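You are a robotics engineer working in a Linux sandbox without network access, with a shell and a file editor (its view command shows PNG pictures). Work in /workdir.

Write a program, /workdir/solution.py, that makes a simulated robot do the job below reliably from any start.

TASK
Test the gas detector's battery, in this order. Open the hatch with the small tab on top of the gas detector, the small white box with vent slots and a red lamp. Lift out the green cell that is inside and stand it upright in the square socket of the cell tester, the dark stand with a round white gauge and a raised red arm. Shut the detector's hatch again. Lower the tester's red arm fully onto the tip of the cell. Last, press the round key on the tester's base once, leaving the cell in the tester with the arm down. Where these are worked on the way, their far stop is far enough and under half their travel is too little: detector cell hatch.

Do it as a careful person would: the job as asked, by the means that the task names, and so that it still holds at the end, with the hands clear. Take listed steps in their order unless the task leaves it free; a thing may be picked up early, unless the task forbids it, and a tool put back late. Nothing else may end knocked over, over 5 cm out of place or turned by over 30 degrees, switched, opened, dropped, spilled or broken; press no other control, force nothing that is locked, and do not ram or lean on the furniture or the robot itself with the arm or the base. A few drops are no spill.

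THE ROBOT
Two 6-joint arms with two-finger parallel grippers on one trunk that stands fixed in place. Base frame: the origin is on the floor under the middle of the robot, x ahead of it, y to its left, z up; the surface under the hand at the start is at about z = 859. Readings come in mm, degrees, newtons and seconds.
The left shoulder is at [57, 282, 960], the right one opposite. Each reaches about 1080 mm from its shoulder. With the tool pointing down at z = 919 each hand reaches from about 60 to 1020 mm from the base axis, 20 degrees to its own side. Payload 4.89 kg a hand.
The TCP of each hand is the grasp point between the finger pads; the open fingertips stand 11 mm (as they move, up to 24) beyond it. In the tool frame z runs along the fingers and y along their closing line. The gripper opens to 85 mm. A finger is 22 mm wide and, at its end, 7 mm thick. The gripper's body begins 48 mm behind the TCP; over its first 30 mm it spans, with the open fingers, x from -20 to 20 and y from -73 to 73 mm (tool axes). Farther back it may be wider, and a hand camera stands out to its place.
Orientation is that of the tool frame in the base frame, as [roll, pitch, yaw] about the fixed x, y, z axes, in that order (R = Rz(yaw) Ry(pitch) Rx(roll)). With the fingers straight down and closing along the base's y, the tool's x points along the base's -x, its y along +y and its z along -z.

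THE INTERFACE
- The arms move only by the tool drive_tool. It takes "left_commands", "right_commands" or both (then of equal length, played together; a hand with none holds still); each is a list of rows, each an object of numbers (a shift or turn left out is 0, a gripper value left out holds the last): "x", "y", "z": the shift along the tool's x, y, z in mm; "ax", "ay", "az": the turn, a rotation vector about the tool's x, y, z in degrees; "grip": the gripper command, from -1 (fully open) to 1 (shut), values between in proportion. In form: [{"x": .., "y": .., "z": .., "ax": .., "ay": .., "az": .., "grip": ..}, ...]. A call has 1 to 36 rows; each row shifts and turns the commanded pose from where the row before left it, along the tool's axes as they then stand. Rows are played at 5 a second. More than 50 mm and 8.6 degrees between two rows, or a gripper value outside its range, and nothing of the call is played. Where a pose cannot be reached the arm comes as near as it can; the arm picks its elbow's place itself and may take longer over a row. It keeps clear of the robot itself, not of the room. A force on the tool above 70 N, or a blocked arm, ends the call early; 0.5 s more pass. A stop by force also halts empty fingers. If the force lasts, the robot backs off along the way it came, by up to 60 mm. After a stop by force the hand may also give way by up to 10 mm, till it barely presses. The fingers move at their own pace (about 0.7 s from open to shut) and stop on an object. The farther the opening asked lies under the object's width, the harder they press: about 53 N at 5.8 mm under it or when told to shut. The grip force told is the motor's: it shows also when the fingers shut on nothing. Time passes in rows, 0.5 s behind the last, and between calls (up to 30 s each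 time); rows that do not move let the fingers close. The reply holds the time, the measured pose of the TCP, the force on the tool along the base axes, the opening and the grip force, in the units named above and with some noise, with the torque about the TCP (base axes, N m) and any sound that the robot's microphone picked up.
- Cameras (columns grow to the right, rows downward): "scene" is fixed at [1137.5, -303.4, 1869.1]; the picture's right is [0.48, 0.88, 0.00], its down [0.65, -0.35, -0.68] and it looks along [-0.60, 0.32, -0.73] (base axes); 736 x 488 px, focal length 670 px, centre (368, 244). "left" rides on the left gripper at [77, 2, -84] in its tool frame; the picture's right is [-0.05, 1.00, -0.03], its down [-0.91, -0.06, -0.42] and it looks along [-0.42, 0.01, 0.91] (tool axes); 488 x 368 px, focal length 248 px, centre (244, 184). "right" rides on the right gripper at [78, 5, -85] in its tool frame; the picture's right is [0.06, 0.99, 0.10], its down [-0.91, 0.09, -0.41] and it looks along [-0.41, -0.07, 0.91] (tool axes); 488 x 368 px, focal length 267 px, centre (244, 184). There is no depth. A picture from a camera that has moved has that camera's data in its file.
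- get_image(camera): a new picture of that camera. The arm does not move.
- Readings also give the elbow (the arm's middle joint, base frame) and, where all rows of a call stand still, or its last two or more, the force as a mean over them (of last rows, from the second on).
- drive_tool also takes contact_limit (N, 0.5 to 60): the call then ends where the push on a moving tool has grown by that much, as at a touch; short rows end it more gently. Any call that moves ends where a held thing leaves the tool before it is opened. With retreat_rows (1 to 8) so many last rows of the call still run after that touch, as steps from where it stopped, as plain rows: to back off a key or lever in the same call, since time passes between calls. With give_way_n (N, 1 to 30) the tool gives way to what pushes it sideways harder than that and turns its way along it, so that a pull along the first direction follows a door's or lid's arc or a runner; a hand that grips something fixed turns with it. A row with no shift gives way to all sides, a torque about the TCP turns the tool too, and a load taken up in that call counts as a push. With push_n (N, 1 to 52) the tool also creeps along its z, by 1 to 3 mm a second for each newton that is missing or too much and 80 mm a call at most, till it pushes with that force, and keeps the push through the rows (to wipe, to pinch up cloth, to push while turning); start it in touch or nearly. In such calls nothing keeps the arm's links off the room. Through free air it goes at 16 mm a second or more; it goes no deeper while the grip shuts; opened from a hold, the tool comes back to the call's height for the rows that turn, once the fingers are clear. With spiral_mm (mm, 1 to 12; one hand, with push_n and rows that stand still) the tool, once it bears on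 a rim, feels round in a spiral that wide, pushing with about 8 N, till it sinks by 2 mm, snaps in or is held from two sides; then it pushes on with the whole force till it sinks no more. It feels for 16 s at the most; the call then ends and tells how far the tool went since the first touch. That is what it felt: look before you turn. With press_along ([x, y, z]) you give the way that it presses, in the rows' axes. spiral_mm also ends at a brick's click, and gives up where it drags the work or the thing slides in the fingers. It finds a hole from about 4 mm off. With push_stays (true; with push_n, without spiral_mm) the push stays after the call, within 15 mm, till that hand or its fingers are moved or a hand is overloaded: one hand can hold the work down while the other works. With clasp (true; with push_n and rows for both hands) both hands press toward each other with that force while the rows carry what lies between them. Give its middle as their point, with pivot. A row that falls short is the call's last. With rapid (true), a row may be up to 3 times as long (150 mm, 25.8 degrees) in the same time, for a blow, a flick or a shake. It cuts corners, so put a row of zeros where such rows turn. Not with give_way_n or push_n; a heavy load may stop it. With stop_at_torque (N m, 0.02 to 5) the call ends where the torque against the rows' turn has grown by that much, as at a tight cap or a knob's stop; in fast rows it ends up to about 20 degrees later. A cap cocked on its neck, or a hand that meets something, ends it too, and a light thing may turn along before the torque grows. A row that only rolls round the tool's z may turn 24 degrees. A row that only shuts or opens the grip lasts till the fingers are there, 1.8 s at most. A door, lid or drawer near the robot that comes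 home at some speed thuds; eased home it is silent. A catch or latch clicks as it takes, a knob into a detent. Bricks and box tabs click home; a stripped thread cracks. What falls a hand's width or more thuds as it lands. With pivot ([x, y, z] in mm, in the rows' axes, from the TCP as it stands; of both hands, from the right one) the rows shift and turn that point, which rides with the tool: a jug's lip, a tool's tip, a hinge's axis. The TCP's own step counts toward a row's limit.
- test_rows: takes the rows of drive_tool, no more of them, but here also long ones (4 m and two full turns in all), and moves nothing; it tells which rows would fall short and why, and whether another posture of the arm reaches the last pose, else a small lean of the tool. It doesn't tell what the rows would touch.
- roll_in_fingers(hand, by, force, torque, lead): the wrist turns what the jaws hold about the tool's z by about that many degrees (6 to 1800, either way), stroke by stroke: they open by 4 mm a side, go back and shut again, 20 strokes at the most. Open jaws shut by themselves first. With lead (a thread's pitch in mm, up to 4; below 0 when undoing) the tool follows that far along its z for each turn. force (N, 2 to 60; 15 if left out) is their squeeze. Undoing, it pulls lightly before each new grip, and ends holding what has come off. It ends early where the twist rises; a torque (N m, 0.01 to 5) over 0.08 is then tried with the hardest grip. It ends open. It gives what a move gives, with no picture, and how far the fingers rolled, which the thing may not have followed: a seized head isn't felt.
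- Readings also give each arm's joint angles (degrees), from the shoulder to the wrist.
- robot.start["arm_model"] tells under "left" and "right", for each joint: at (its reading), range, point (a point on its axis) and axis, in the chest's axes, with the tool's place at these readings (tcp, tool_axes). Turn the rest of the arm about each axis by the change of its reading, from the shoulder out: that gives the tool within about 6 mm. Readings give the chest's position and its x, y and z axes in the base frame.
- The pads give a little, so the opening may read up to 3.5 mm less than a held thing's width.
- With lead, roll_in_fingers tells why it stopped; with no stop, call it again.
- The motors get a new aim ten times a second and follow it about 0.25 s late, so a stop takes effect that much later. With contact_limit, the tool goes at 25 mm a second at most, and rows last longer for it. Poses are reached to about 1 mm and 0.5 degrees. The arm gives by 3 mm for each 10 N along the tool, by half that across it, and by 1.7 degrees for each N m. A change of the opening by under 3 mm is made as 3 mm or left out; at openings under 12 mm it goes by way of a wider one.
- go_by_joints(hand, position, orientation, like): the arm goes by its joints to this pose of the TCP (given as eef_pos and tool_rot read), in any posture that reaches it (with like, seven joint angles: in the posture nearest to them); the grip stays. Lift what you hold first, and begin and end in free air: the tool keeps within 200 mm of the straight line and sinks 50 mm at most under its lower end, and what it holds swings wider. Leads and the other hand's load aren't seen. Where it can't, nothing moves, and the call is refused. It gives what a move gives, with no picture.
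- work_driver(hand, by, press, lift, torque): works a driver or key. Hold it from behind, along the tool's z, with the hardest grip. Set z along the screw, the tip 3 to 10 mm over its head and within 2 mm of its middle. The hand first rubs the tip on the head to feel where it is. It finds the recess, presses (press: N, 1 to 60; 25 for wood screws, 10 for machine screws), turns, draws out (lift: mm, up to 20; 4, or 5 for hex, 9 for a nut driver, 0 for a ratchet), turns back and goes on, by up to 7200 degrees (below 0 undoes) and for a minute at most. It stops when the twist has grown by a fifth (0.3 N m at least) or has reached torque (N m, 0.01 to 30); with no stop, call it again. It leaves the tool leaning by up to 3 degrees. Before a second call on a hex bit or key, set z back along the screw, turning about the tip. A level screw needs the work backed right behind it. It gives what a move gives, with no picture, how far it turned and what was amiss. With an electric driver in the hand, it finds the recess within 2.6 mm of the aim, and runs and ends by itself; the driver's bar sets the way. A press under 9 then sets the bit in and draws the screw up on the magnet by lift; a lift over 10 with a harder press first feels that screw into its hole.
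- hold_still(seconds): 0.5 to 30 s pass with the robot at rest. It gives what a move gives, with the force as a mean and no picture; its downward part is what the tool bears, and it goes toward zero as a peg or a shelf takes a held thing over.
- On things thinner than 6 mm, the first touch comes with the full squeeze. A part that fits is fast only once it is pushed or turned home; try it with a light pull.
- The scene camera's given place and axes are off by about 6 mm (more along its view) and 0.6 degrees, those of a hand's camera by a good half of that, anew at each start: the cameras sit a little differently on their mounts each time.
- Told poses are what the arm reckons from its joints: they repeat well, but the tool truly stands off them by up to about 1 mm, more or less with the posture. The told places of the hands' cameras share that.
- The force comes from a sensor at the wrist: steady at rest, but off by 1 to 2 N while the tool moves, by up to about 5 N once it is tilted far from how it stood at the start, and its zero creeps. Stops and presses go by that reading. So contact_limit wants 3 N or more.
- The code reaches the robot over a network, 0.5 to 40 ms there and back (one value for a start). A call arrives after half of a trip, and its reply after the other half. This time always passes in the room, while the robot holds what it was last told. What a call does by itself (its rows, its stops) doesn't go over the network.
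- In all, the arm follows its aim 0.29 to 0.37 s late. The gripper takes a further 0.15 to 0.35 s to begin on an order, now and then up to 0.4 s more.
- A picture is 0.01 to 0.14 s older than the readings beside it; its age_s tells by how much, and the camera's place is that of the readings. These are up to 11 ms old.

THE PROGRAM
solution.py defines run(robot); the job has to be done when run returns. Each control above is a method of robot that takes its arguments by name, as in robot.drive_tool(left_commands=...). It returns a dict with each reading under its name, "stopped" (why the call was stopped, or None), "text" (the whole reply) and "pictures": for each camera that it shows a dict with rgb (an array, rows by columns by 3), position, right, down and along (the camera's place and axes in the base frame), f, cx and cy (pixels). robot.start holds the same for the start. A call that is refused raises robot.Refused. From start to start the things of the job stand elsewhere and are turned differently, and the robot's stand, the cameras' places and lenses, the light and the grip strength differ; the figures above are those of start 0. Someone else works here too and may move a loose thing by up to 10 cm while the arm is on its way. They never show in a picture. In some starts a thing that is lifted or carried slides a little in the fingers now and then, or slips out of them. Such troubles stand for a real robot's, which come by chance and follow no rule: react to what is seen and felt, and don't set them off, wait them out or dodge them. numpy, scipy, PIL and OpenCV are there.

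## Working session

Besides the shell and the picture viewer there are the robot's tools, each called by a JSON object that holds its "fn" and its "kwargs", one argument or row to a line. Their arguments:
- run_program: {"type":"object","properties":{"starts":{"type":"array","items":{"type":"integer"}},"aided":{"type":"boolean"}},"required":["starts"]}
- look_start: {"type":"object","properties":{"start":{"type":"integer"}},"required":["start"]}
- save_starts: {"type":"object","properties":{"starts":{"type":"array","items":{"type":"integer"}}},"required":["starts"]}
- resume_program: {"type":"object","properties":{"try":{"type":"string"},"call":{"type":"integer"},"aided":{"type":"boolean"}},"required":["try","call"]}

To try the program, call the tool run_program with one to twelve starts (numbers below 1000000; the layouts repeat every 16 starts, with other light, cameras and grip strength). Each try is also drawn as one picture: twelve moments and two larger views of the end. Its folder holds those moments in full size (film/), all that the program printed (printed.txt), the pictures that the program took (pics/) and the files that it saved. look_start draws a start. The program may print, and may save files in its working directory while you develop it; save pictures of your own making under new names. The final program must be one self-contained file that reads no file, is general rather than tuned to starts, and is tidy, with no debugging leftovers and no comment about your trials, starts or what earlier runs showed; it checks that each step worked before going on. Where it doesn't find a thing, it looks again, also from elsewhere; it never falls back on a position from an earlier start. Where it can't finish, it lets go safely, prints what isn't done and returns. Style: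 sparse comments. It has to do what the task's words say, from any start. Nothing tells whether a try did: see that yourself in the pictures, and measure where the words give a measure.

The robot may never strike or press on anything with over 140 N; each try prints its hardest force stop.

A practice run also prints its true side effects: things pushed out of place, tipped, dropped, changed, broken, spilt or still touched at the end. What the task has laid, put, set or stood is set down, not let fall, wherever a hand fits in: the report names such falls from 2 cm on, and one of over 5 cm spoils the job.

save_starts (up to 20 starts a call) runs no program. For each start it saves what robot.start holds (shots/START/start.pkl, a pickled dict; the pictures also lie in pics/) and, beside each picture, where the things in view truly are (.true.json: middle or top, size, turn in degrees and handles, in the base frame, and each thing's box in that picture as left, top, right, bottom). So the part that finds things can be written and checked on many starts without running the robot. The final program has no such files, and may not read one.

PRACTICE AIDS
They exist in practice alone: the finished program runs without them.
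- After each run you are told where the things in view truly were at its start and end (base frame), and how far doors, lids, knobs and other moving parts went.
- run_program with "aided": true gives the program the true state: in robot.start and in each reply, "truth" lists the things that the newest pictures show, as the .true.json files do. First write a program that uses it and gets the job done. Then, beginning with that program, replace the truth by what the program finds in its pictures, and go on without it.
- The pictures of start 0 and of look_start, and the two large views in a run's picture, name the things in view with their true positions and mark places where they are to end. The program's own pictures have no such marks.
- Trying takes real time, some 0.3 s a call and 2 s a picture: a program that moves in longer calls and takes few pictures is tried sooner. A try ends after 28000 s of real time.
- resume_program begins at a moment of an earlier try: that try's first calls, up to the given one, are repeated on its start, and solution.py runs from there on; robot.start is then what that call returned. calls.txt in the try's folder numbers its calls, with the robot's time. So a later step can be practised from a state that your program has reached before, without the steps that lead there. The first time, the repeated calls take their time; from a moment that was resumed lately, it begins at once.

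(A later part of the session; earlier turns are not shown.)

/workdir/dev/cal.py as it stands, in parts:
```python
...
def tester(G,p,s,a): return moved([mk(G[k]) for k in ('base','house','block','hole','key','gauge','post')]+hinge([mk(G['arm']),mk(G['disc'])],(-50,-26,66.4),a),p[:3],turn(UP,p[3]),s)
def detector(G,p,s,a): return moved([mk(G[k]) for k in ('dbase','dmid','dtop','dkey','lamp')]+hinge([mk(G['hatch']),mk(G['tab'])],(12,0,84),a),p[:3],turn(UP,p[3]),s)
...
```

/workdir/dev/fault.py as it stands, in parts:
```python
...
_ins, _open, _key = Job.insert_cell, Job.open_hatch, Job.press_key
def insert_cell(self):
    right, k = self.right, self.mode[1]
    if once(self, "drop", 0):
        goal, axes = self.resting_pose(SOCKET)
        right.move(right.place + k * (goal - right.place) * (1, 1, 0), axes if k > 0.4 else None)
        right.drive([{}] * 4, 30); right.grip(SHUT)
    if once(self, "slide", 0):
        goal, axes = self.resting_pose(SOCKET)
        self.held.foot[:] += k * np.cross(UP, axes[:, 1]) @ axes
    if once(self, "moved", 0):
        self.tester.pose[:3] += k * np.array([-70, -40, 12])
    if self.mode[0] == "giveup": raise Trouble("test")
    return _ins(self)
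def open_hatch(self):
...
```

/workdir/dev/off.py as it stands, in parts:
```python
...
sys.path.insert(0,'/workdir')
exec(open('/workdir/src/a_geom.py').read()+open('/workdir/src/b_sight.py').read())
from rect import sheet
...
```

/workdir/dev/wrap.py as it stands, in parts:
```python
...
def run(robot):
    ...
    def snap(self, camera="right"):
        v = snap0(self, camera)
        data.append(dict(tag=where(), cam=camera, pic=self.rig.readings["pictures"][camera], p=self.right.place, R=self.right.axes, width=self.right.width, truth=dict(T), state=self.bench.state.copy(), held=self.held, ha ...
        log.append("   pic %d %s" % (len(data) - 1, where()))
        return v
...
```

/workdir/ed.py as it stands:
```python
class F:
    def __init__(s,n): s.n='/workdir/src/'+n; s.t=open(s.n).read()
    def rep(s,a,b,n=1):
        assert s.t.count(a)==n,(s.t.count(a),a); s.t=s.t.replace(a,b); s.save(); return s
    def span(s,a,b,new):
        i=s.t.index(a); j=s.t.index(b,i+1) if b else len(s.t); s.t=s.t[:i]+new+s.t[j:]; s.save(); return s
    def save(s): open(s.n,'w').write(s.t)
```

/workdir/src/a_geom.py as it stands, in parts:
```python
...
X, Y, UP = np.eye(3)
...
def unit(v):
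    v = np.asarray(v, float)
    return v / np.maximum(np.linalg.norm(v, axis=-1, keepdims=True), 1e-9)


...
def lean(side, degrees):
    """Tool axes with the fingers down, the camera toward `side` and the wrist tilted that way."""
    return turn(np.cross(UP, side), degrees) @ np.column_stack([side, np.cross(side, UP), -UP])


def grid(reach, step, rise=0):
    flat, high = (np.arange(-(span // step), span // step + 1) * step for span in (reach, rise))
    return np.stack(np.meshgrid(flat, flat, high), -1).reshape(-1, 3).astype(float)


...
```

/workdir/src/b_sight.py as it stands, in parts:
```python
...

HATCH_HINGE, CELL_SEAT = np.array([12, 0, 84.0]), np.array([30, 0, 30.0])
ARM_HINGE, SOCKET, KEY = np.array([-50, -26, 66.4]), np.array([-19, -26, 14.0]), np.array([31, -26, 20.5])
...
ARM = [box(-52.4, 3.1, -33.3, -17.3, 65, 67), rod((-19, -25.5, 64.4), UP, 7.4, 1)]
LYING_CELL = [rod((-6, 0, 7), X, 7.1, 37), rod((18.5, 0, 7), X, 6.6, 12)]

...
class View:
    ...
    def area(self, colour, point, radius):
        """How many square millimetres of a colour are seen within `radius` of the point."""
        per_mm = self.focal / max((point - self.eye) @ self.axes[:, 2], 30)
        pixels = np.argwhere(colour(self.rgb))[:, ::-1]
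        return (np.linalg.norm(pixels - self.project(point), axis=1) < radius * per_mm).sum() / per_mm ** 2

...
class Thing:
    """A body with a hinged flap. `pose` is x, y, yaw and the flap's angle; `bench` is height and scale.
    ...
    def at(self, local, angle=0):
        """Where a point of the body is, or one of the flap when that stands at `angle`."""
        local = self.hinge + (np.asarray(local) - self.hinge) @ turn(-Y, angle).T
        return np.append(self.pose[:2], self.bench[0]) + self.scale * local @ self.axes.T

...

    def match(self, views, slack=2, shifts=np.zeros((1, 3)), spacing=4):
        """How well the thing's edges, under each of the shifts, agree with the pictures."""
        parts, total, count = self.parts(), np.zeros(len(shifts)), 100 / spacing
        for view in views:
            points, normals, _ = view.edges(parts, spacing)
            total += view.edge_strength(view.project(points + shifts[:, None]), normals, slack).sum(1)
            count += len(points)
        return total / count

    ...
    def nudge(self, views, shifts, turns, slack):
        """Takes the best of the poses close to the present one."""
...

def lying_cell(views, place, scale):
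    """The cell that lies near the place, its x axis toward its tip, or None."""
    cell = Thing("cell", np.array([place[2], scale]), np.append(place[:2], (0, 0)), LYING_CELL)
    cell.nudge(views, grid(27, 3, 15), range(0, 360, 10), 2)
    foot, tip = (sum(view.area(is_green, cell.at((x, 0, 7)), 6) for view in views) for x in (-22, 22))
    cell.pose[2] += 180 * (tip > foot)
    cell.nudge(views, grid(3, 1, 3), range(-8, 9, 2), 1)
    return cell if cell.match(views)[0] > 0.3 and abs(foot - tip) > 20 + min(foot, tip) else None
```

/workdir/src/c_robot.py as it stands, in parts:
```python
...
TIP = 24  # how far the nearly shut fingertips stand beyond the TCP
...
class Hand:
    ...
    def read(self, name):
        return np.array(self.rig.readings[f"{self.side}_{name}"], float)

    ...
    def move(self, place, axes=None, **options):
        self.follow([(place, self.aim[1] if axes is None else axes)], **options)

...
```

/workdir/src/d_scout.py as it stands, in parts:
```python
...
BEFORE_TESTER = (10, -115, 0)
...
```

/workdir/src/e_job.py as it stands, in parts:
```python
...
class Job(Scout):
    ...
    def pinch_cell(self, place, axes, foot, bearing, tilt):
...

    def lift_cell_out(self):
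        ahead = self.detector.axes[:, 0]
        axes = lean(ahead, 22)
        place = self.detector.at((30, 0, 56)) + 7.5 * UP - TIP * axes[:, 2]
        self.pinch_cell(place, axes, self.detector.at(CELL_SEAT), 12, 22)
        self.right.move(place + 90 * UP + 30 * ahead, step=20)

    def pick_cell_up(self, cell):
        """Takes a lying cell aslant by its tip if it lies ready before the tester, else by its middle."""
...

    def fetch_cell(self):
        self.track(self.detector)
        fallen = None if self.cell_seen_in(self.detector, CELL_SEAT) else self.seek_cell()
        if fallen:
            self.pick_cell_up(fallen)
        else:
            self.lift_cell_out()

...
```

{"fn": "run_program", "kwargs": {
  "starts": [200,201,202,203,204,205,135,15],
  "aided": true
}}

```text
start 200: the program crashed; ended at 402 s after 357 calls; force stops 0; side effects: none; picture: runs/027_start200/film.png
truly, at the start (base frame, mm): detector cell hatch middle [394.0, 16.0, 829.0], turned to -0.0 degrees (shut 0.0, open 130.0); tester bay top [425.0, -124.0, 772.0], turned -97.0 degrees; tester contact arm middle [430.0, -86.0, 844.0], turned to 112.4 degrees (shut 0.0, open 120.0); cell test key middle [419.0, -171.0, 775.0], slid to -0.0 (shut 0.0, open 3.0); door key card middle [586.0, -457.0, 758.0], turned -85.0 degrees; door key card middle [525.0, -459.0, 758.0], turned -89.0 degrees; ink pad middle [587.0, 105.0, 763.0], turned -84.0 degrees; door key card middle [650.0, -455.0, 758.0], turned -87.0 degrees; wrapped lavender soap middle [590.0, -555.0, 766.0], turned -85.0 degrees; wrapped lavender soap middle [531.0, -557.0, 766.0], turned 94.0 degrees; card write key middle [777.0, -454.0, 794.0], slid to -0.0 (shut 0.0, open 3.0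); detector test key middle [398.0, 73.0, 841.0], slid to -0.0 (shut 0.0, open 3.0); guest shower gel bottle middle [583.0, -615.0, 794.0], turned -85.0 degrees; guest shower gel bottle middle [534.0, -616.0, 794.0], turned -88.0 degrees; cleaned stamp middle [505.0, 18.0, 790.0], turned -91.0 degrees; dental kit box middle [650.0, -609.0, 767.0], turned -88.0 degrees
truly, at the end (base frame, mm): detector cell hatch middle [396.0, 48.0, 862.0], turned to 129.9 degrees (shut 0.0, open 130.0); rechargeable cell middle [399.0, -11.0, 782.0], turned 126.0 degrees; tester bay top [425.0, -124.0, 772.0], turned -97.0 degrees; tester contact arm middle [430.0, -84.0, 843.0], turned to 118.3 degrees (shut 0.0, open 120.0); cell test key middle [419.0, -171.0, 775.0], slid to -0.0 (shut 0.0, open 3.0); cell tester middle [447.0, -145.0, 803.0], turned -97.0 degrees; gas detector middle [396.0, 50.0, 798.0], turned -94.0 degrees; changeover card middle [531.0, -80.0, 758.0], turned -84.0 degrees; cleaned stamp middle [505.0, 18.0, 790.0], turned -91.0 degrees; shampoo drawer middle [437.0, -72.0, 622.0], slid to 0.0 (shut 0.0, open 356.0); ink pad middle [587.0, 105.0, 763.0], turned -84.0 degrees; cotton guest napkin middle [685.0, 678.0, 809.0], its own corners [[823.0, 519.0, 809.0], [804.0, 839.0, 811.0], [556.0, 832.0, 810.0], [575.0, 511.0, 810.0]], 100% lying open; door key card middle [525.0, -459.0, 758.0], turned -89.0 degrees; door key card middle [586.0, -457.0, 758.0], turned -85.0 degrees; charger contact bar middle [802.0, -209.0, 824.0], turned to -0.0 degrees (shut 0.0, open 110.0)
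truly, parts that move: detector cell hatch turns from 0 (shut) to 130 (open) degrees: -0 at the start, -0 to 130 on the way, 129.9 at the end; tester contact arm turns from 0 (shut) to 120 (open) degrees: 112.4 at the start, 112.4 to 118.3 on the way, 118.3 at the end; cell test key slides from 0 (shut) to 3 (open) mm: -0 at the start, -0 to -0 on the way, -0 at the end; card write key slides from 0 (shut) to 3 (open) mm: -0 at the start, -0 to -0 on the way, -0 at the end; detector test key slides from 0 (shut) to 3 (open) mm: -0 at the start, -0 to -0 on the way, -0 at the end; shampoo drawer slides from 0 (shut) to 356 (open) mm: 0 at the start, 0 to 0 on the way, 0 at the end; charger contact bar turns from 0 (shut) to 110 (open) degrees: -0 at the start, -0 to -0 on the way, -0 at the end; soaps drawer slides from 0 (shut) to 356 (open) mm: 0 at the start, 0 to 0 on the way, 0 at the end
fault ('drop', 0.6)
Looking again: the cell slipped out of the fingers.
Looking again: the fingers found no cell.
Looking again: the fingers found no cell.
Looking again: the fingers found no cell.
Looking again: the right hand fell short of its goal (held back).
Looking again: the fingers found no cell.
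Stopped, as the fingers found no cell. Not done: standing the cell in the tester, shutting the hatch, lowering the red arm, pressing the key.
Traceback (most recent call last):
  File "solution.py", line 1169, in run
    pickle.dump(data, open("data.pkl", "wb")); open("log.txt", "w").write("\n".join(log) + "\n")
    ~~~~~~~~~~~^^^^^^^^^^^^^^^^^^^^^^^^^^^^^^
_pickle.PicklingError: Can't pickle <class '<run_path>.Held'>: import of module '<run_path>' failed

start 201: the program crashed; ended at 353 s after 278 calls; force stops 0; side effects: none; picture: runs/027_start201/film.png
truly, at the start (base frame, mm): detector cell hatch middle [483.0, 42.0, 846.0], turned to -0.0 degrees (shut 0.0, open 130.0); tester bay top [494.0, -107.0, 789.0], turned -102.0 degrees; tester contact arm middle [502.0, -68.0, 859.0], turned to 120.0 degrees (shut 0.0, open 120.0); cell test key middle [484.0, -153.0, 793.0], slid to -0.0 (shut 0.0, open 3.0); detector test key middle [476.0, 99.0, 858.0], slid to -0.0 (shut 0.0, open 3.0); cell tester middle [513.0, -130.0, 821.0], turned -102.0 degrees; door key card middle [578.0, -435.0, 777.0], turned -93.0 degrees; gas detector middle [478.0, 78.0, 816.0], turned -82.0 degrees; door key card middle [638.0, -437.0, 777.0], turned -89.0 degrees; door key card middle [705.0, -440.0, 777.0], turned -91.0 degrees; wrapped lavender soap middle [576.0, -531.0, 784.0], turned -91.0 degrees; cleaned stamp middle [592.0, 32.0, 808.0], turned -96.0 degrees; changeover card middle [611.0, -66.0, 777.0], turned -88.0 degrees; wrapped lavender soap middle [635.0, -533.0, 784.0], turned -89.0 degrees; ink pad middle [682.0, 110.0, 782.0], turned -89.0 degrees; guest shower gel bottle middle [573.0, -589.0, 816.0], turned -92.0 degrees
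truly, at the end (base frame, mm): detector cell hatch middle [483.0, 41.0, 846.0], turned to -0.0 degrees (shut 0.0, open 130.0); rechargeable cell middle [495.0, -107.0, 813.0], turned -44.0 degrees; tester bay top [494.0, -107.0, 789.0], turned -103.0 degrees; tester contact arm middle [495.0, -101.0, 839.0], turned to -0.0 degrees (shut 0.0, open 120.0); cell test key middle [484.0, -153.0, 793.0], slid to -0.0 (shut 0.0, open 3.0); cell tester middle [513.0, -130.0, 821.0], turned -103.0 degrees; detector test key middle [475.0, 97.0, 858.0], slid to -0.0 (shut 0.0, open 3.0); gas detector middle [478.0, 77.0, 816.0], turned -82.0 degrees; changeover card middle [611.0, -66.0, 777.0], turned -88.0 degrees; cleaned stamp middle [592.0, 32.0, 808.0], turned -96.0 degrees; ink pad middle [682.0, 110.0, 782.0], turned -89.0 degrees; door key card middle [578.0, -435.0, 777.0], turned -93.0 degrees; door key card middle [638.0, -437.0, 777.0], turned -89.0 degrees
truly, parts that move: detector cell hatch turns from 0 (shut) to 130 (open) degrees: -0 at the start, -0 to 130 on the way, -0 at the end; tester contact arm turns from 0 (shut) to 120 (open) degrees: 120 at the start, -0 to 120 on the way, -0 at the end; cell test key slides from 0 (shut) to 3 (open) mm: -0 at the start, -0 to 2.8 on the way, -0 at the end; detector test key slides from 0 (shut) to 3 (open) mm: -0 at the start, -0 to -0 on the way, -0 at the end; charger contact bar turns from 0 (shut) to 110 (open) degrees: -0 at the start, -0 to -0 on the way, -0 at the end; card write key slides from 0 (shut) to 3 (open) mm: -0 at the start, -0 to -0 on the way, -0 at the end; shampoo drawer slides from 0 (shut) to 365 (open) mm: 0 at the start, 0 to 0 on the way, 0 at the end; soaps drawer slides from 0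 (shut) to 365 (open) mm: 0 at the start, 0 to 0 on the way, 0 at the end
fault ('drop', 0.5)
Looking again: the cell slipped out of the fingers.
The cell has been tested.
Traceback (most recent call last):
  File "solution.py", line 1169, in run
    pickle.dump(data, open("data.pkl", "wb")); open("log.txt", "w").write("\n".join(log) + "\n")
    ~~~~~~~~~~~^^^^^^^^^^^^^^^^^^^^^^^^^^^^^^
_pickle.PicklingError: Can't pickle <class '<run_path>.Held'>: import of module '<run_path>' failed

start 202: the program crashed; ended at 355 s after 273 calls; force stops 0; side effects: none; picture: runs/027_start202/film.png
truly, at the start (base frame, mm): detector cell hatch middle [445.0, 78.0, 861.0], turned to -0.0 degrees (shut 0.0, open 130.0); tester bay top [489.0, -79.0, 804.0], turned -74.0 degrees; tester contact arm middle [478.0, -40.0, 874.0], turned to 120.0 degrees (shut 0.0, open 120.0); cell test key middle [502.0, -124.0, 807.0], slid to -0.0 (shut 0.0, open 3.0); ink pad middle [656.0, 164.0, 796.0], turned -81.0 degrees; detector test key middle [458.0, 134.0, 873.0], slid to -0.0 (shut 0.0, open 3.0); cell tester middle [517.0, -90.0, 835.0], turned -74.0 degrees; cleaned stamp middle [574.0, 73.0, 822.0], turned -88.0 degrees; gas detector middle [453.0, 114.0, 830.0], turned -103.0 degrees; changeover card middle [606.0, -23.0, 791.0], turned -80.0 degrees; door key card middle [623.0, -396.0, 791.0], turned -85.0 degrees; door key card middle [684.0, -390.0, 791.0], turned -82.0 degrees
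truly, at the end (base frame, mm): detector cell hatch middle [444.0, 76.0, 861.0], turned to -0.0 degrees (shut 0.0, open 130.0); rechargeable cell middle [481.0, -82.0, 827.0], turned 90.0 degrees; tester bay top [481.0, -81.0, 804.0], turned -74.0 degrees; tester contact arm middle [479.0, -75.0, 854.0], turned to -0.0 degrees (shut 0.0, open 120.0); cell test key middle [494.0, -126.0, 807.0], slid to -0.0 (shut 0.0, open 3.0); cell tester middle [509.0, -92.0, 835.0], turned -74.0 degrees; detector test key middle [457.0, 132.0, 873.0], slid to -0.0 (shut 0.0, open 3.0); changeover card middle [606.0, -23.0, 791.0], turned -80.0 degrees; gas detector middle [452.0, 112.0, 830.0], turned -103.0 degrees; cleaned stamp middle [574.0, 73.0, 822.0], turned -88.0 degrees; door key card middle [623.0, -396.0, 791.0], turned -85.0 degrees; ink pad middle [656.0, 164.0, 796.0], turned -81.0 degrees; door key card middle [684.0, -390.0, 791.0], turned -82.0 degrees
truly, parts that move: detector cell hatch turns from 0 (shut) to 130 (open) degrees: -0 at the start, -0 to 130 on the way, -0 at the end; tester contact arm turns from 0 (shut) to 120 (open) degrees: 120 at the start, -0 to 120 on the way, -0 at the end; cell test key slides from 0 (shut) to 3 (open) mm: -0 at the start, -0 to 2.8 on the way, -0 at the end; detector test key slides from 0 (shut) to 3 (open) mm: -0 at the start, -0 to -0 on the way, -0 at the end; charger contact bar turns from 0 (shut) to 110 (open) degrees: -0 at the start, -0 to -0 on the way, -0 at the end
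fault ('drop', 0.1)
Looking again: the cell slipped out of the fingers.
The cell has been tested.
Traceback (most recent call last):
  File "solution.py", line 1169, in run
    pickle.dump(data, open("data.pkl", "wb")); open("log.txt", "w").write("\n".join(log) + "\n")
    ~~~~~~~~~~~^^^^^^^^^^^^^^^^^^^^^^^^^^^^^^
_pickle.PicklingError: Can't pickle <class '<run_path>.Held'>: import of module '<run_path>' failed

start 203: the program crashed; ended at 283 s after 208 calls; force stops 0; side effects: none; picture: runs/027_start203/film.png
truly, at the start (base frame, mm): detector cell hatch middle [458.0, 98.0, 968.0], turned to -0.0 degrees (shut 0.0, open 130.0); tester bay top [469.0, -72.0, 902.0], turned -95.0 degrees; tester contact arm middle [473.0, -26.0, 983.0], turned to 120.0 degrees (shut 0.0, open 120.0); cell test key middle [464.0, -126.0, 907.0], slid to -0.0 (shut 0.0, open 3.0); detector test key middle [466.0, 163.0, 982.0], slid to -0.0 (shut 0.0, open 3.0); cell tester middle [495.0, -95.0, 939.0], turned -95.0 degrees; gas detector middle [463.0, 140.0, 933.0], turned -97.0 degrees; changeover card middle [611.0, -29.0, 888.0], turned -83.0 degrees; cleaned stamp middle [582.0, 82.0, 924.0], turned -91.0 degrees; ink pad middle [677.0, 180.0, 894.0], turned -84.0 degrees; door key card middle [605.0, -455.0, 888.0], turned -89.0 degrees; door key card middle [675.0, -453.0, 888.0], turned -85.0 degrees; door key card middle [749.0, -450.0, 888.0], turned -87.0 degrees
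truly, at the end (base frame, mm): detector cell hatch middle [457.0, 95.0, 968.0], turned to -0.0 degrees (shut 0.0, open 130.0); rechargeable cell middle [469.0, -71.0, 930.0], turned 7.0 degrees; tester bay top [469.0, -71.0, 903.0], turned -96.0 degrees; tester contact arm middle [470.0, -64.0, 960.0], turned to -0.0 degrees (shut 0.0, open 120.0); cell test key middle [464.0, -124.0, 907.0], slid to -0.0 (shut 0.0, open 3.0); cell tester middle [495.0, -94.0, 939.0], turned -96.0 degrees; detector test key middle [465.0, 160.0, 982.0], slid to -0.0 (shut 0.0, open 3.0); gas detector middle [463.0, 137.0, 933.0], turned -97.0 degrees; changeover card middle [611.0, -29.0, 888.0], turned -83.0 degrees; cleaned stamp middle [582.0, 82.0, 924.0], turned -91.0 degrees; ink pad middle [677.0, 180.0, 894.0], turned -84.0 degrees
truly, parts that move: detector cell hatch turns from 0 (shut) to 130 (open) degrees: -0 at the start, -0 to 130 on the way, -0 at the end; tester contact arm turns from 0 (shut) to 120 (open) degrees: 120 at the start, -0 to 120 on the way, -0 at the end; cell test key slides from 0 (shut) to 3 (open) mm: -0 at the start, -0 to 3.2 on the way, -0 at the end; detector test key slides from 0 (shut) to 3 (open) mm: -0 at the start, -0 to -0 on the way, -0 at the end
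fault ('slide', 9)
The cell has been tested.
Traceback (most recent call last):
  File "solution.py", line 1169, in run
    pickle.dump(data, open("data.pkl", "wb")); open("log.txt", "w").write("\n".join(log) + "\n")
    ~~~~~~~~~~~^^^^^^^^^^^^^^^^^^^^^^^^^^^^^^
_pickle.PicklingError: Can't pickle <class '<run_path>.Held'>: import of module '<run_path>' failed

start 204: the program crashed; ended at 300 s after 250 calls; force stops 0; side effects: none; picture: runs/027_start204/film.png
truly, at the start (base frame, mm): detector cell hatch middle [436.0, 82.0, 949.0], turned to -0.0 degrees (shut 0.0, open 130.0); tester bay top [427.0, -71.0, 890.0], turned -83.0 degrees; tester contact arm middle [422.0, -31.0, 963.0], turned to 115.4 degrees (shut 0.0, open 120.0); cell test key middle [432.0, -118.0, 894.0], slid to -0.0 (shut 0.0, open 3.0); cell tester middle [453.0, -86.0, 923.0], turned -83.0 degrees; detector test key middle [450.0, 139.0, 961.0], slid to -0.0 (shut 0.0, open 3.0); changeover card middle [565.0, -20.0, 877.0], turned -87.0 degrees; door key card middle [534.0, -411.0, 878.0], turned -93.0 degrees; door key card middle [597.0, -414.0, 878.0], turned -89.0 degrees; gas detector middle [445.0, 118.0, 917.0], turned -104.0 degrees; door key card middle [659.0, -416.0, 878.0], turned -91.0 degrees; charger contact bar middle [827.0, -171.0, 944.0], turned to -0.0 degrees (shut 0.0, open 110.0); cleaned stamp middle [546.0, 84.0, 910.0], turned -95.0 degrees; ink pad middle [633.0, 169.0, 883.0], turned -88.0 degrees; wrapped lavender soap middle [593.0, -515.0, 901.0], turned -89.0 degrees; cell charger middle [830.0, -171.0, 896.0], turned -90.0 degrees
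truly, at the end (base frame, mm): detector cell hatch middle [435.0, 79.0, 949.0], turned to -0.0 degrees (shut 0.0, open 130.0); rechargeable cell middle [428.0, -71.0, 915.0], turned 3.0 degrees; tester bay top [427.0, -70.0, 890.0], turned -84.0 degrees; tester contact arm middle [426.0, -64.0, 941.0], turned to -0.0 degrees (shut 0.0, open 120.0); cell test key middle [432.0, -118.0, 894.0], slid to -0.0 (shut 0.0, open 3.0); cell tester middle [453.0, -86.0, 923.0], turned -84.0 degrees; detector test key middle [449.0, 136.0, 961.0], slid to -0.0 (shut 0.0, open 3.0); gas detector middle [444.0, 115.0, 917.0], turned -104.0 degrees; changeover card middle [565.0, -20.0, 877.0], turned -87.0 degrees; cleaned stamp middle [546.0, 84.0, 910.0], turned -95.0 degrees; shampoo drawer middle [473.0, -5.0, 720.0], slid to 0.0 (shut 0.0, open 354.0); ink pad middle [633.0, 169.0, 883.0], turned -88.0 degrees; door key card middle [534.0, -411.0, 878.0], turned -93.0 degrees; door key card middle [597.0, -414.0, 878.0], turned -89.0 degrees
truly, parts that move: detector cell hatch turns from 0 (shut) to 130 (open) degrees: -0 at the start, -0 to 130 on the way, -0 at the end; tester contact arm turns from 0 (shut) to 120 (open) degrees: 115.4 at the start, -0 to 115.5 on the way, -0 at the end; cell test key slides from 0 (shut) to 3 (open) mm: -0 at the start, -0 to 2.9 on the way, -0 at the end; detector test key slides from 0 (shut) to 3 (open) mm: -0 at the start, -0 to -0 on the way, -0 at the end; charger contact bar turns from 0 (shut) to 110 (open) degrees: -0 at the start, -0 to -0 on the way, -0 at the end; card write key slides from 0 (shut) to 3 (open) mm: -0 at the start, -0 to -0 on the way, -0 at the end; shampoo drawer slides from 0 (shut) to 354 (open)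 mm: 0 at the start, 0 to 0 on the way, 0 at the end; soaps drawer slides from 0 (shut) to 354 (open) mm: 0 at the start, 0 to 0 on the way, 0 at the end
fault ('moved', 1)
Looking again: the gas detector has been moved.
Looking again: the cell tester has been moved.
Looking again: the cell tester has been moved.
The cell has been tested.
Traceback (most recent call last):
  File "solution.py", line 1169, in run
    pickle.dump(data, open("data.pkl", "wb")); open("log.txt", "w").write("\n".join(log) + "\n")
    ~~~~~~~~~~~^^^^^^^^^^^^^^^^^^^^^^^^^^^^^^
_pickle.PicklingError: Can't pickle <class '<run_path>.Held'>: import of module '<run_path>' failed

start 205: the program crashed; ended at 258 s after 202 calls; force stops 0; side effects: none; picture: runs/027_start205/film.png
truly, at the start (base frame, mm): detector cell hatch middle [363.0, 130.0, 861.0], turned to -0.0 degrees (shut 0.0, open 130.0); tester bay top [381.0, 0.0, 805.0], turned -82.0 degrees; tester contact arm middle [376.0, 39.0, 874.0], turned to 115.8 degrees (shut 0.0, open 120.0); cell test key middle [387.0, -45.0, 808.0], slid to -0.0 (shut 0.0, open 3.0); charger contact bar middle [759.0, -91.0, 857.0], turned to -0.0 degrees (shut 0.0, open 110.0); cell charger middle [762.0, -91.0, 810.0], turned -87.0 degrees; cell tester middle [407.0, -14.0, 836.0], turned -82.0 degrees; card write key middle [732.0, -328.0, 828.0], slid to -0.0 (shut 0.0, open 3.0); cell charger plug middle [903.0, -58.0, 956.0], turned -87.0 degrees; door key card middle [610.0, -328.0, 792.0], turned -88.0 degrees; door key card middle [549.0, -329.0, 792.0], turned -86.0 degrees; key card coder middle [771.0, -275.0, 808.0], turned -87.0 degrees; ink pad middle [555.0, 216.0, 798.0], turned -85.0 degrees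; key card coder plug middle [914.0, -261.0, 956.0], turned -87.0 degrees; changeover card middle [498.0, 37.0, 792.0], turned -84.0 degrees; door key card middle [489.0, -330.0, 792.0], turned -89.0 degrees
truly, at the end (base frame, mm): detector cell hatch middle [362.0, 129.0, 861.0], turned to -0.0 degrees (shut 0.0, open 130.0); rechargeable cell middle [379.0, -3.0, 828.0], turned 20.0 degrees; tester bay top [379.0, -2.0, 805.0], turned -81.0 degrees; tester contact arm middle [379.0, 3.0, 854.0], turned to -0.0 degrees (shut 0.0, open 120.0); cell test key middle [386.0, -48.0, 808.0], slid to -0.0 (shut 0.0, open 3.0); cell tester middle [405.0, -16.0, 836.0], turned -81.0 degrees; detector test key middle [377.0, 183.0, 873.0], slid to -0.0 (shut 0.0, open 3.0); gas detector middle [371.0, 164.0, 831.0], turned -105.0 degrees; changeover card middle [498.0, 37.0, 792.0], turned -84.0 degrees; cleaned stamp middle [475.0, 132.0, 823.0], turned -92.0 degrees; ink pad middle [555.0, 216.0, 798.0], turned -85.0 degrees; door key card middle [489.0, -330.0, 792.0], turned -89.0 degrees; door key card middle [549.0, -329.0, 792.0], turned -86.0 degrees; charger contact bar middle [759.0, -91.0, 857.0], turned to -0.0 degrees (shut 0.0, open 110.0); cotton guest napkin middle [651.0, 783.0, 802.0], its own corners [[785.0, 626.0, 801.0], [769.0, 940.0, 803.0], [527.0, 936.0, 802.0], [542.0, 622.0, 802.0]], 100% lying open
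truly, parts that move: detector cell hatch turns from 0 (shut) to 130 (open) degrees: -0 at the start, -0 to 130 on the way, -0 at the end; tester contact arm turns from 0 (shut) to 120 (open) degrees: 115.8 at the start, -0 to 115.9 on the way, -0 at the end; cell test key slides from 0 (shut) to 3 (open) mm: -0 at the start, -0 to 2.8 on the way, -0 at the end; charger contact bar turns from 0 (shut) to 110 (open) degrees: -0 at the start, -0 to -0 on the way, -0 at the end; card write key slides from 0 (shut) to 3 (open) mm: -0 at the start, -0 to -0 on the way, -0 at the end; detector test key slides from 0 (shut) to 3 (open) mm: -0 at the start, -0 to -0 on the way, -0 at the end
fault ('slide', -6)
The cell has been tested.
Traceback (most recent call last):
  File "solution.py", line 1169, in run
    pickle.dump(data, open("data.pkl", "wb")); open("log.txt", "w").write("\n".join(log) + "\n")
    ~~~~~~~~~~~^^^^^^^^^^^^^^^^^^^^^^^^^^^^^^
_pickle.PicklingError: Can't pickle <class '<run_path>.Held'>: import of module '<run_path>' failed

start 135: the program crashed; ended at 221 s after 210 calls; force stops 0; side effects: none; picture: runs/027_start135/film.png
truly, at the start (base frame, mm): detector cell hatch middle [779.0, 101.0, 1051.0], turned to -0.0 degrees (shut 0.0, open 130.0); tester bay top [756.0, -61.0, 988.0], turned -100.0 degrees; tester contact arm middle [764.0, -17.0, 1065.0], turned to 120.0 degrees (shut 0.0, open 120.0); cell test key middle [747.0, -113.0, 992.0], slid to -0.0 (shut 0.0, open 3.0); cell tester middle [779.0, -85.0, 1023.0], turned -100.0 degrees; detector test key middle [786.0, 164.0, 1065.0], slid to -0.0 (shut 0.0, open 3.0)
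truly, at the end (base frame, mm): detector cell hatch middle [781.0, 134.0, 1088.0], turned to 130.0 degrees (shut 0.0, open 130.0); rechargeable cell middle [659.0, -74.0, 999.0], turned 2.0 degrees; tester bay top [756.0, -61.0, 988.0], turned -100.0 degrees; tester contact arm middle [764.0, -17.0, 1065.0], turned to 120.0 degrees (shut 0.0, open 120.0); cell test key middle [747.0, -113.0, 992.0], slid to -0.0 (shut 0.0, open 3.0); cell tester middle [779.0, -85.0, 1023.0], turned -100.0 degrees; detector test key middle [784.0, 158.0, 1065.0], slid to -0.0 (shut 0.0, open 3.0); gas detector middle [781.0, 136.0, 1017.0], turned -96.0 degrees; changeover card middle [904.0, -35.0, 974.0], turned -91.0 degrees; cleaned stamp middle [890.0, 75.0, 1009.0], turned -99.0 degrees; shampoo drawer middle [802.0, -13.0, 802.0], slid to 0.0 (shut 0.0, open 399.0); ink pad middle [994.0, 157.0, 979.0], turned -92.0 degrees; door key card middle [844.0, -444.0, 974.0], turned -96.0 degrees
truly, parts that move: detector cell hatch turns from 0 (shut) to 130 (open) degrees: -0 at the start, -0 to 130 on the way, 130 at the end; tester contact arm turns from 0 (shut) to 120 (open) degrees: 120 at the start, 120 to 120 on the way, 120 at the end; cell test key slides from 0 (shut) to 3 (open) mm: -0 at the start, -0 to -0 on the way, -0 at the end; detector test key slides from 0 (shut) to 3 (open) mm: -0 at the start, -0 to -0 on the way, -0 at the end; shampoo drawer slides from 0 (shut) to 399 (open) mm: 0 at the start, 0 to 0 on the way, 0 at the end; charger contact bar turns from 0 (shut) to 110 (open) degrees: -0 at the start, -0 to -0 on the way, -0 at the end
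fault ('giveup', 0)
Looking again: test.
Looking again: test.
Looking again: test.
Looking again: test.
Looking again: test.
Looking again: test.
Stopped, as test. Not done: standing the cell in the tester, shutting the hatch, lowering the red arm, pressing the key.
Traceback (most recent call last):
  File "solution.py", line 1169, in run
    pickle.dump(data, open("data.pkl", "wb")); open("log.txt", "w").write("\n".join(log) + "\n")
    ~~~~~~~~~~~^^^^^^^^^^^^^^^^^^^^^^^^^^^^^^
_pickle.PicklingError: Can't pickle <class '<run_path>.Held'>: import of module '<run_path>' failed

start 15: the program crashed; ended at 251 s after 203 calls; force stops 0; side effects: none; picture: runs/027_start15/film.png
truly, at the start (base frame, mm): detector cell hatch middle [436.0, 124.0, 944.0], turned to -0.0 degrees (shut 0.0, open 130.0); tester bay top [474.0, -30.0, 887.0], turned -79.0 degrees; tester contact arm middle [466.0, 7.0, 958.0], turned to 111.8 degrees (shut 0.0, open 120.0); cell test key middle [483.0, -76.0, 891.0], slid to -0.0 (shut 0.0, open 3.0); detector test key middle [451.0, 179.0, 956.0], slid to -0.0 (shut 0.0, open 3.0); cell tester middle [500.0, -43.0, 919.0], turned -79.0 degrees; door key card middle [579.0, -347.0, 875.0], turned -89.0 degrees; gas detector middle [446.0, 159.0, 913.0], turned -105.0 degrees; door key card middle [640.0, -346.0, 875.0], turned -85.0 degrees; ink pad middle [642.0, 205.0, 879.0], turned -85.0 degrees; cleaned stamp middle [562.0, 121.0, 906.0], turned -92.0 degrees; door key card middle [701.0, -344.0, 875.0], turned -87.0 degrees; changeover card middle [586.0, 24.0, 874.0], turned -84.0 degrees; wrapped lavender soap middle [585.0, -444.0, 882.0], turned -87.0 degrees; wrapped lavender soap middle [642.0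, -442.0, 882.0], turned -85.0 degrees; guest shower gel bottle middle [587.0, -502.0, 915.0], turned -88.0 degrees
truly, at the end (base frame, mm): detector cell hatch middle [436.0, 119.0, 944.0], turned to -0.0 degrees (shut 0.0, open 130.0); rechargeable cell middle [473.0, -30.0, 911.0], turned 23.0 degrees; tester bay top [474.0, -30.0, 887.0], turned -79.0 degrees; tester contact arm middle [472.0, -25.0, 937.0], turned to -0.0 degrees (shut 0.0, open 120.0); cell test key middle [483.0, -76.0, 891.0], slid to -0.0 (shut 0.0, open 3.0); cell tester middle [500.0, -43.0, 919.0], turned -79.0 degrees; detector test key middle [450.0, 174.0, 956.0], slid to -0.0 (shut 0.0, open 3.0); gas detector middle [445.0, 154.0, 913.0], turned -105.0 degrees; changeover card middle [586.0, 24.0, 874.0], turned -84.0 degrees; cleaned stamp middle [562.0, 121.0, 906.0], turned -92.0 degrees; shampoo drawer middle [496.0, 32.0, 720.0], slid to 0.0 (shut 0.0, open 346.0); ink pad middle [642.0, 205.0, 879.0], turned -85.0 degrees; door key card middle [579.0, -347.0, 875.0], turned -89.0 degrees; door key card middle [640.0, -346.0, 875.0], turned -85.0 degrees; charger contact bar middle [850.0, -103.0, 940.0], turned to -0.0 degrees (shut 0.0, open 110.0)
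truly, parts that move: detector cell hatch turns from 0 (shut) to 130 (open) degrees: -0 at the start, -0 to 130 on the way, -0 at the end; tester contact arm turns from 0 (shut) to 120 (open) degrees: 111.8 at the start, -0 to 111.9 on the way, -0 at the end; cell test key slides from 0 (shut) to 3 (open) mm: -0 at the start, -0 to 2.8 on the way, -0 at the end; detector test key slides from 0 (shut) to 3 (open) mm: -0 at the start, -0 to -0 on the way, -0 at the end; charger contact bar turns from 0 (shut) to 110 (open) degrees: -0 at the start, -0 to -0 on the way, -0 at the end; card write key slides from 0 (shut) to 3 (open) mm: -0 at the start, -0 to -0 on the way, -0 at the end; soaps drawer slides from 0 (shut) to 346 (open) mm: 0 at the start, 0 to 0 on the way, 0 at the end; shampoo drawer slides from 0 (shut) to 346 (open) mm: 0 at the start, 0 to 0 on the way, 0 at the end
fault (None, 0)
The cell has been tested.
Traceback (most recent call last):
  File "solution.py", line 1169, in run
    pickle.dump(data, open("data.pkl", "wb")); open("log.txt", "w").write("\n".join(log) + "\n")
    ~~~~~~~~~~~^^^^^^^^^^^^^^^^^^^^^^^^^^^^^^
_pickle.PicklingError: Can't pickle <class '<run_path>.Held'>: import of module '<run_path>' failed
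```

```bash
cd /workdir && sed -i 's/held=self.held, /held=self.held and tuple(self.held), /' dev/wrap.py && ls runs/027_start200/pics | grep png | wc -l; ls runs/027_start202/pics | grep png | tr '\n' ' '; sed -n 105,200p runs/027_start202/calls.txt | grep -v test_rows | cut -c1-150
```

```text
96
000_left.png 000_right.png 000_scene.png 001_right.png 002_left.png 003_scene.png 006_right.png 009_right.png 013_right.png 016_right.png 019_right.png 023_right.png 026_right.png 030_right.png 036_right.png 069_right.png 072_right.png 086_right.png 089_right.png 102_right.png 106_right.png 109_right.png 112_right.png 127_right.png 134_right.png 137_right.png 140_right.png 143_right.png 147_right.png 150_right.png 153_right.png 156_right.png 160_right.png 175_right.png 178_right.png 182_right.png 185_right.png 188_right.png 191_right.png 194_right.png 198_right.png 207_right.png 216_right.png 219_right.png 222_right.png 225_right.png 237_right.png 240_right.png 252_right.png 256_right.png 266_right.png 269_right.png 276_right.png 288_right.png 291_right.png 294_right.png 303_right.png 306_right.png 105 149.1 s drive_tool
106 149.1 s get_image
107 150.3 s drive_tool
108 153.0 s drive_tool
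109 154.1 s drive_tool
111 156.2 s drive_tool
112 156.2 s get_image
114 158.2 s drive_tool
115 158.2 s get_image
117 161.2 s drive_tool
118 161.2 s get_image
120 163.3 s drive_tool
121 163.3 s get_image
123 166.9 s drive_tool
124 167.0 s get_image
126 168.4 s drive_tool
127 168.4 s get_image
129 170.5 s drive_tool
130 170.5 s get_image
132 172.6 s drive_tool
133 172.6 s get_image
135 174.9 s drive_tool
136 174.9 s get_image
138 180.1 s drive_tool
139 184.1 s drive_tool
140 185.8 s drive_tool
141 187.7 s drive_tool
143 191.3 s drive_tool
144 195.1 s drive_tool
145 196.4 s drive_tool
146 198.0 s drive_tool
148 202.3 s drive_tool
149 202.3 s get_image
151 204.2 s drive_tool
152 204.2 s get_image
154 206.9 s drive_tool
155 206.9 s get_image
157 209.0 s drive_tool
158 209.0 s get_image
160 212.3 s drive_tool
161 212.3 s get_image
163 214.4 s drive_tool
164 214.4 s get_image
166 216.5 s drive_tool
167 216.5 s get_image
169 218.8 s drive_tool
170 218.8 s get_image
172 225.2 s drive_tool
173 229.3 s drive_tool
174 231.0 s drive_tool
175 232.8 s drive_tool
177 237.5 s drive_tool
178 237.5 s get_image
179 238.8 s drive_tool
180 240.3 s drive_tool
181 256.2 s drive_tool
182 257.7 s drive_tool
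183 259.4 s drive_tool
185 261.4 s drive_tool
186 261.4 s get_image
188 263.3 s drive_tool
189 263.3 s get_image
191 266.2 s drive_tool
192 266.2 s get_image
194 268.3 s drive_tool
195 268.3 s get_image
197 270.8 s drive_tool
198 271.7 s drive_tool
199 273.2 s drive_tool
200 274.8 s drive_tool
```

View /workdir/runs/027_start200/film.png

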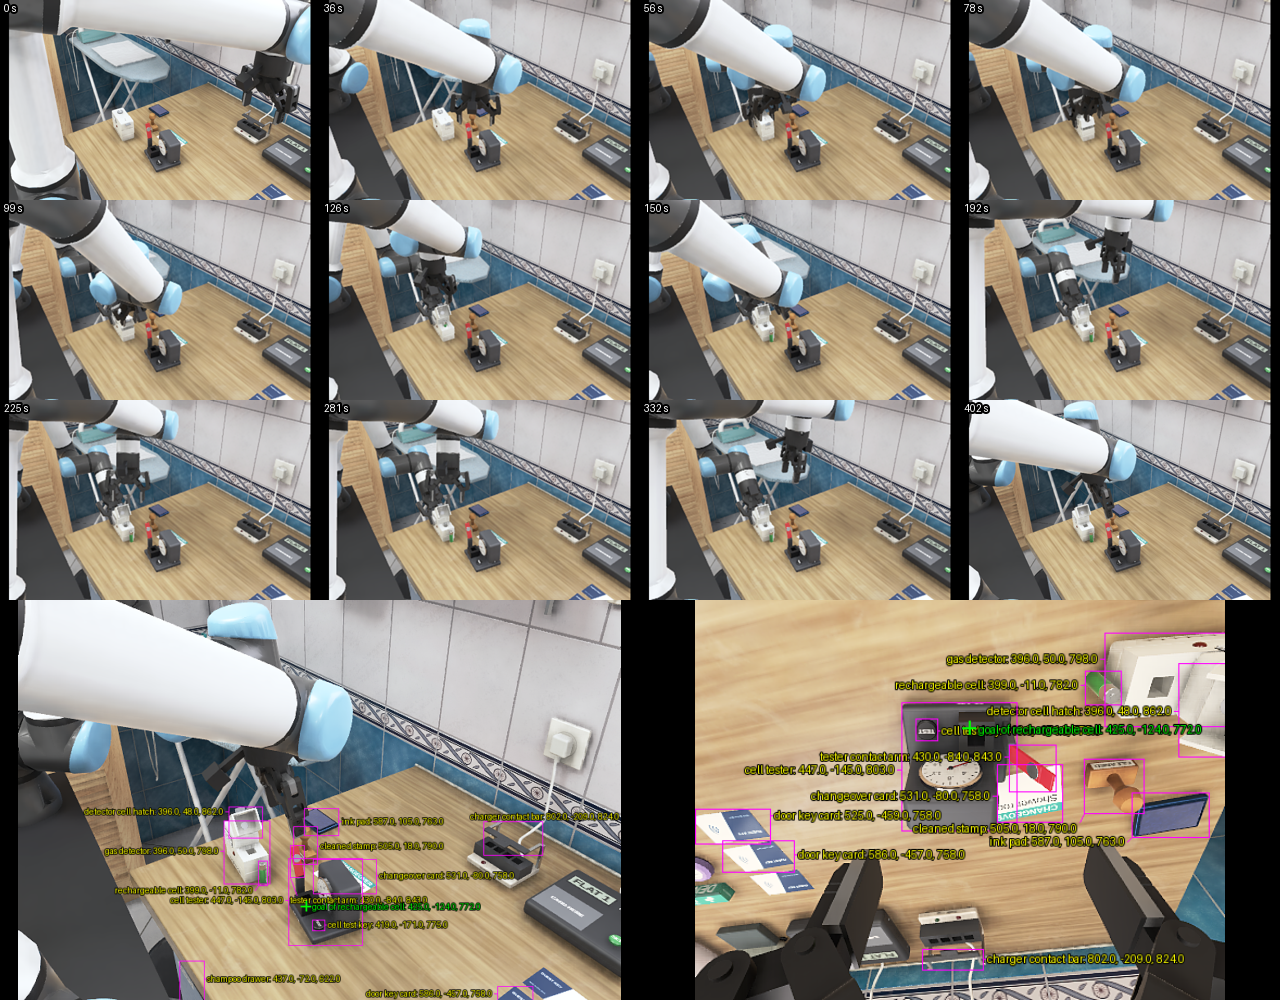

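```bash
cd /workdir && python - <<'EOF'
from ed import F
f=F('b_sight.py')
f.rep('LYING_CELL = [','CELL = [')
f.rep('HATCH_HINGE, CELL_SEAT = np.array([12, 0, 84.0]), np.array([30, 0, 30.0])','HATCH_HINGE, CELL_SEAT, CELL_PIVOT = np.array([12, 0, 84.0]), np.array([30, 0, 30.0]), np.array([-8.75, 0, 15.75])')
f.span('def lying_cell(',None,'''def fallen_cell(views, place, scale):
    """The cell near the place, or None. At angle 0 it lies with its tip along its x axis, at 90 it stands."""
    cells = []
    for angle, flip in ((0, 0), (0, 180), (90, 0)):
        cell = Thing("cell", np.array([place[2], scale]), np.append(place[:2], (0, angle)), [], CELL, CELL_PIVOT)
        cell.nudge(views, grid(27, 3, 15), range(0, 360, 10), 2)
        cell.nudge(views, grid(3, 1, 3), range(flip - 8, flip + 9, 2), 1)
        foot, tip = (sum(view.area(is_green, cell.at((x, 0, 7), angle), 6) for view in views) for x in (-21, 21))
        if foot > 2 * tip + 20 and cell.match(views)[0] > 0.25:
            cells.append(cell)
    return max(cells, key=lambda cell: cell.match(views)[0], default=None)
''')
f.rep('''    def match(self, views''','''    def way_to(self, point):
        """The shortest level way from the thing's base to the point."""
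        local, half = (point - self.at((0, 0, 0))) @ self.axes, self.scale * self.body[0].half
        return self.axes @ (local - np.clip(local, -half, half)) * (1, 1, 0)

    def match(self, views''')
f=F('e_job.py')
f.span('    def lift_cell_out(','    def fetch_cell(','''    def take_standing_cell(self, foot, side, tilt, aside=0):
        axes = lean(side, tilt)
        place = foot + (26 * self.scale + 7.5) * UP + aside * side - TIP * axes[:, 2]
        self.pinch_cell(place, axes, foot, 12, tilt)
        self.right.move(place + 90 * UP + 30 * side, step=20)

    def take_fallen_cell(self, cell):
        """A lying cell is taken aslant by its tip if it lies ready before the tester, else by its middle."""
        tip, middle = cell.axes[:, 0], cell.at((0, 0, 0))
        if cell.angle:
            away = min((thing.way_to(middle) for thing in (self.tester, self.detector)), key=np.linalg.norm)
            self.take_standing_cell(middle, unit(away + 0.1 * self.front), 8, 6)
        elif np.linalg.norm(middle - self.tester.at(BEFORE_TESTER)) < 30 and tip @ self.tester.axes[:, 0] > 0.93:
            cell.bench[0], axes = self.bench.level[0], lean(-tip, -45)
            self.pinch_cell(cell.at((20, 0, 2)) - axes @ (-11, 0, TIP), axes, cell.at((-24.5, 0, 7)), 12, 45)
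        else:
            sign = 1 if tip @ self.front > 0 else -1
            self.pinch_cell(middle + (TIP + 3) * UP, lean(sign * tip, 0), middle, 90 * sign, 0)

''')
f.rep('self.pick_cell_up(fallen)','self.take_fallen_cell(fallen)').rep('self.lift_cell_out()','self.take_standing_cell(self.detector.at(CELL_SEAT), self.detector.axes[:, 0], 22)')
t=open('dev/fault.py').read()
import re
t=re.sub(r'MODE = .*','MODE = {200: ("drop", .6), 202: ("drop", .1), 203: ("drop", .3), 204: ("drop", 0), 205: ("drop", 1), 135: ("drop", .4)}',t)
t=t.replace('    return _ins(self)','''    try: return _ins(self)
    finally: self.snap()''')
open('dev/fault.py','w').write(t)
EOF
./build.sh dev/fault.py dev/wrap.py
```

```text
1180 solution.py
UNDEFINED lying_cell seek_cell
unused globals {'fallen_cell', 'os', 'sys'}
unused methods [] unread attrs set()
long [1099]
```

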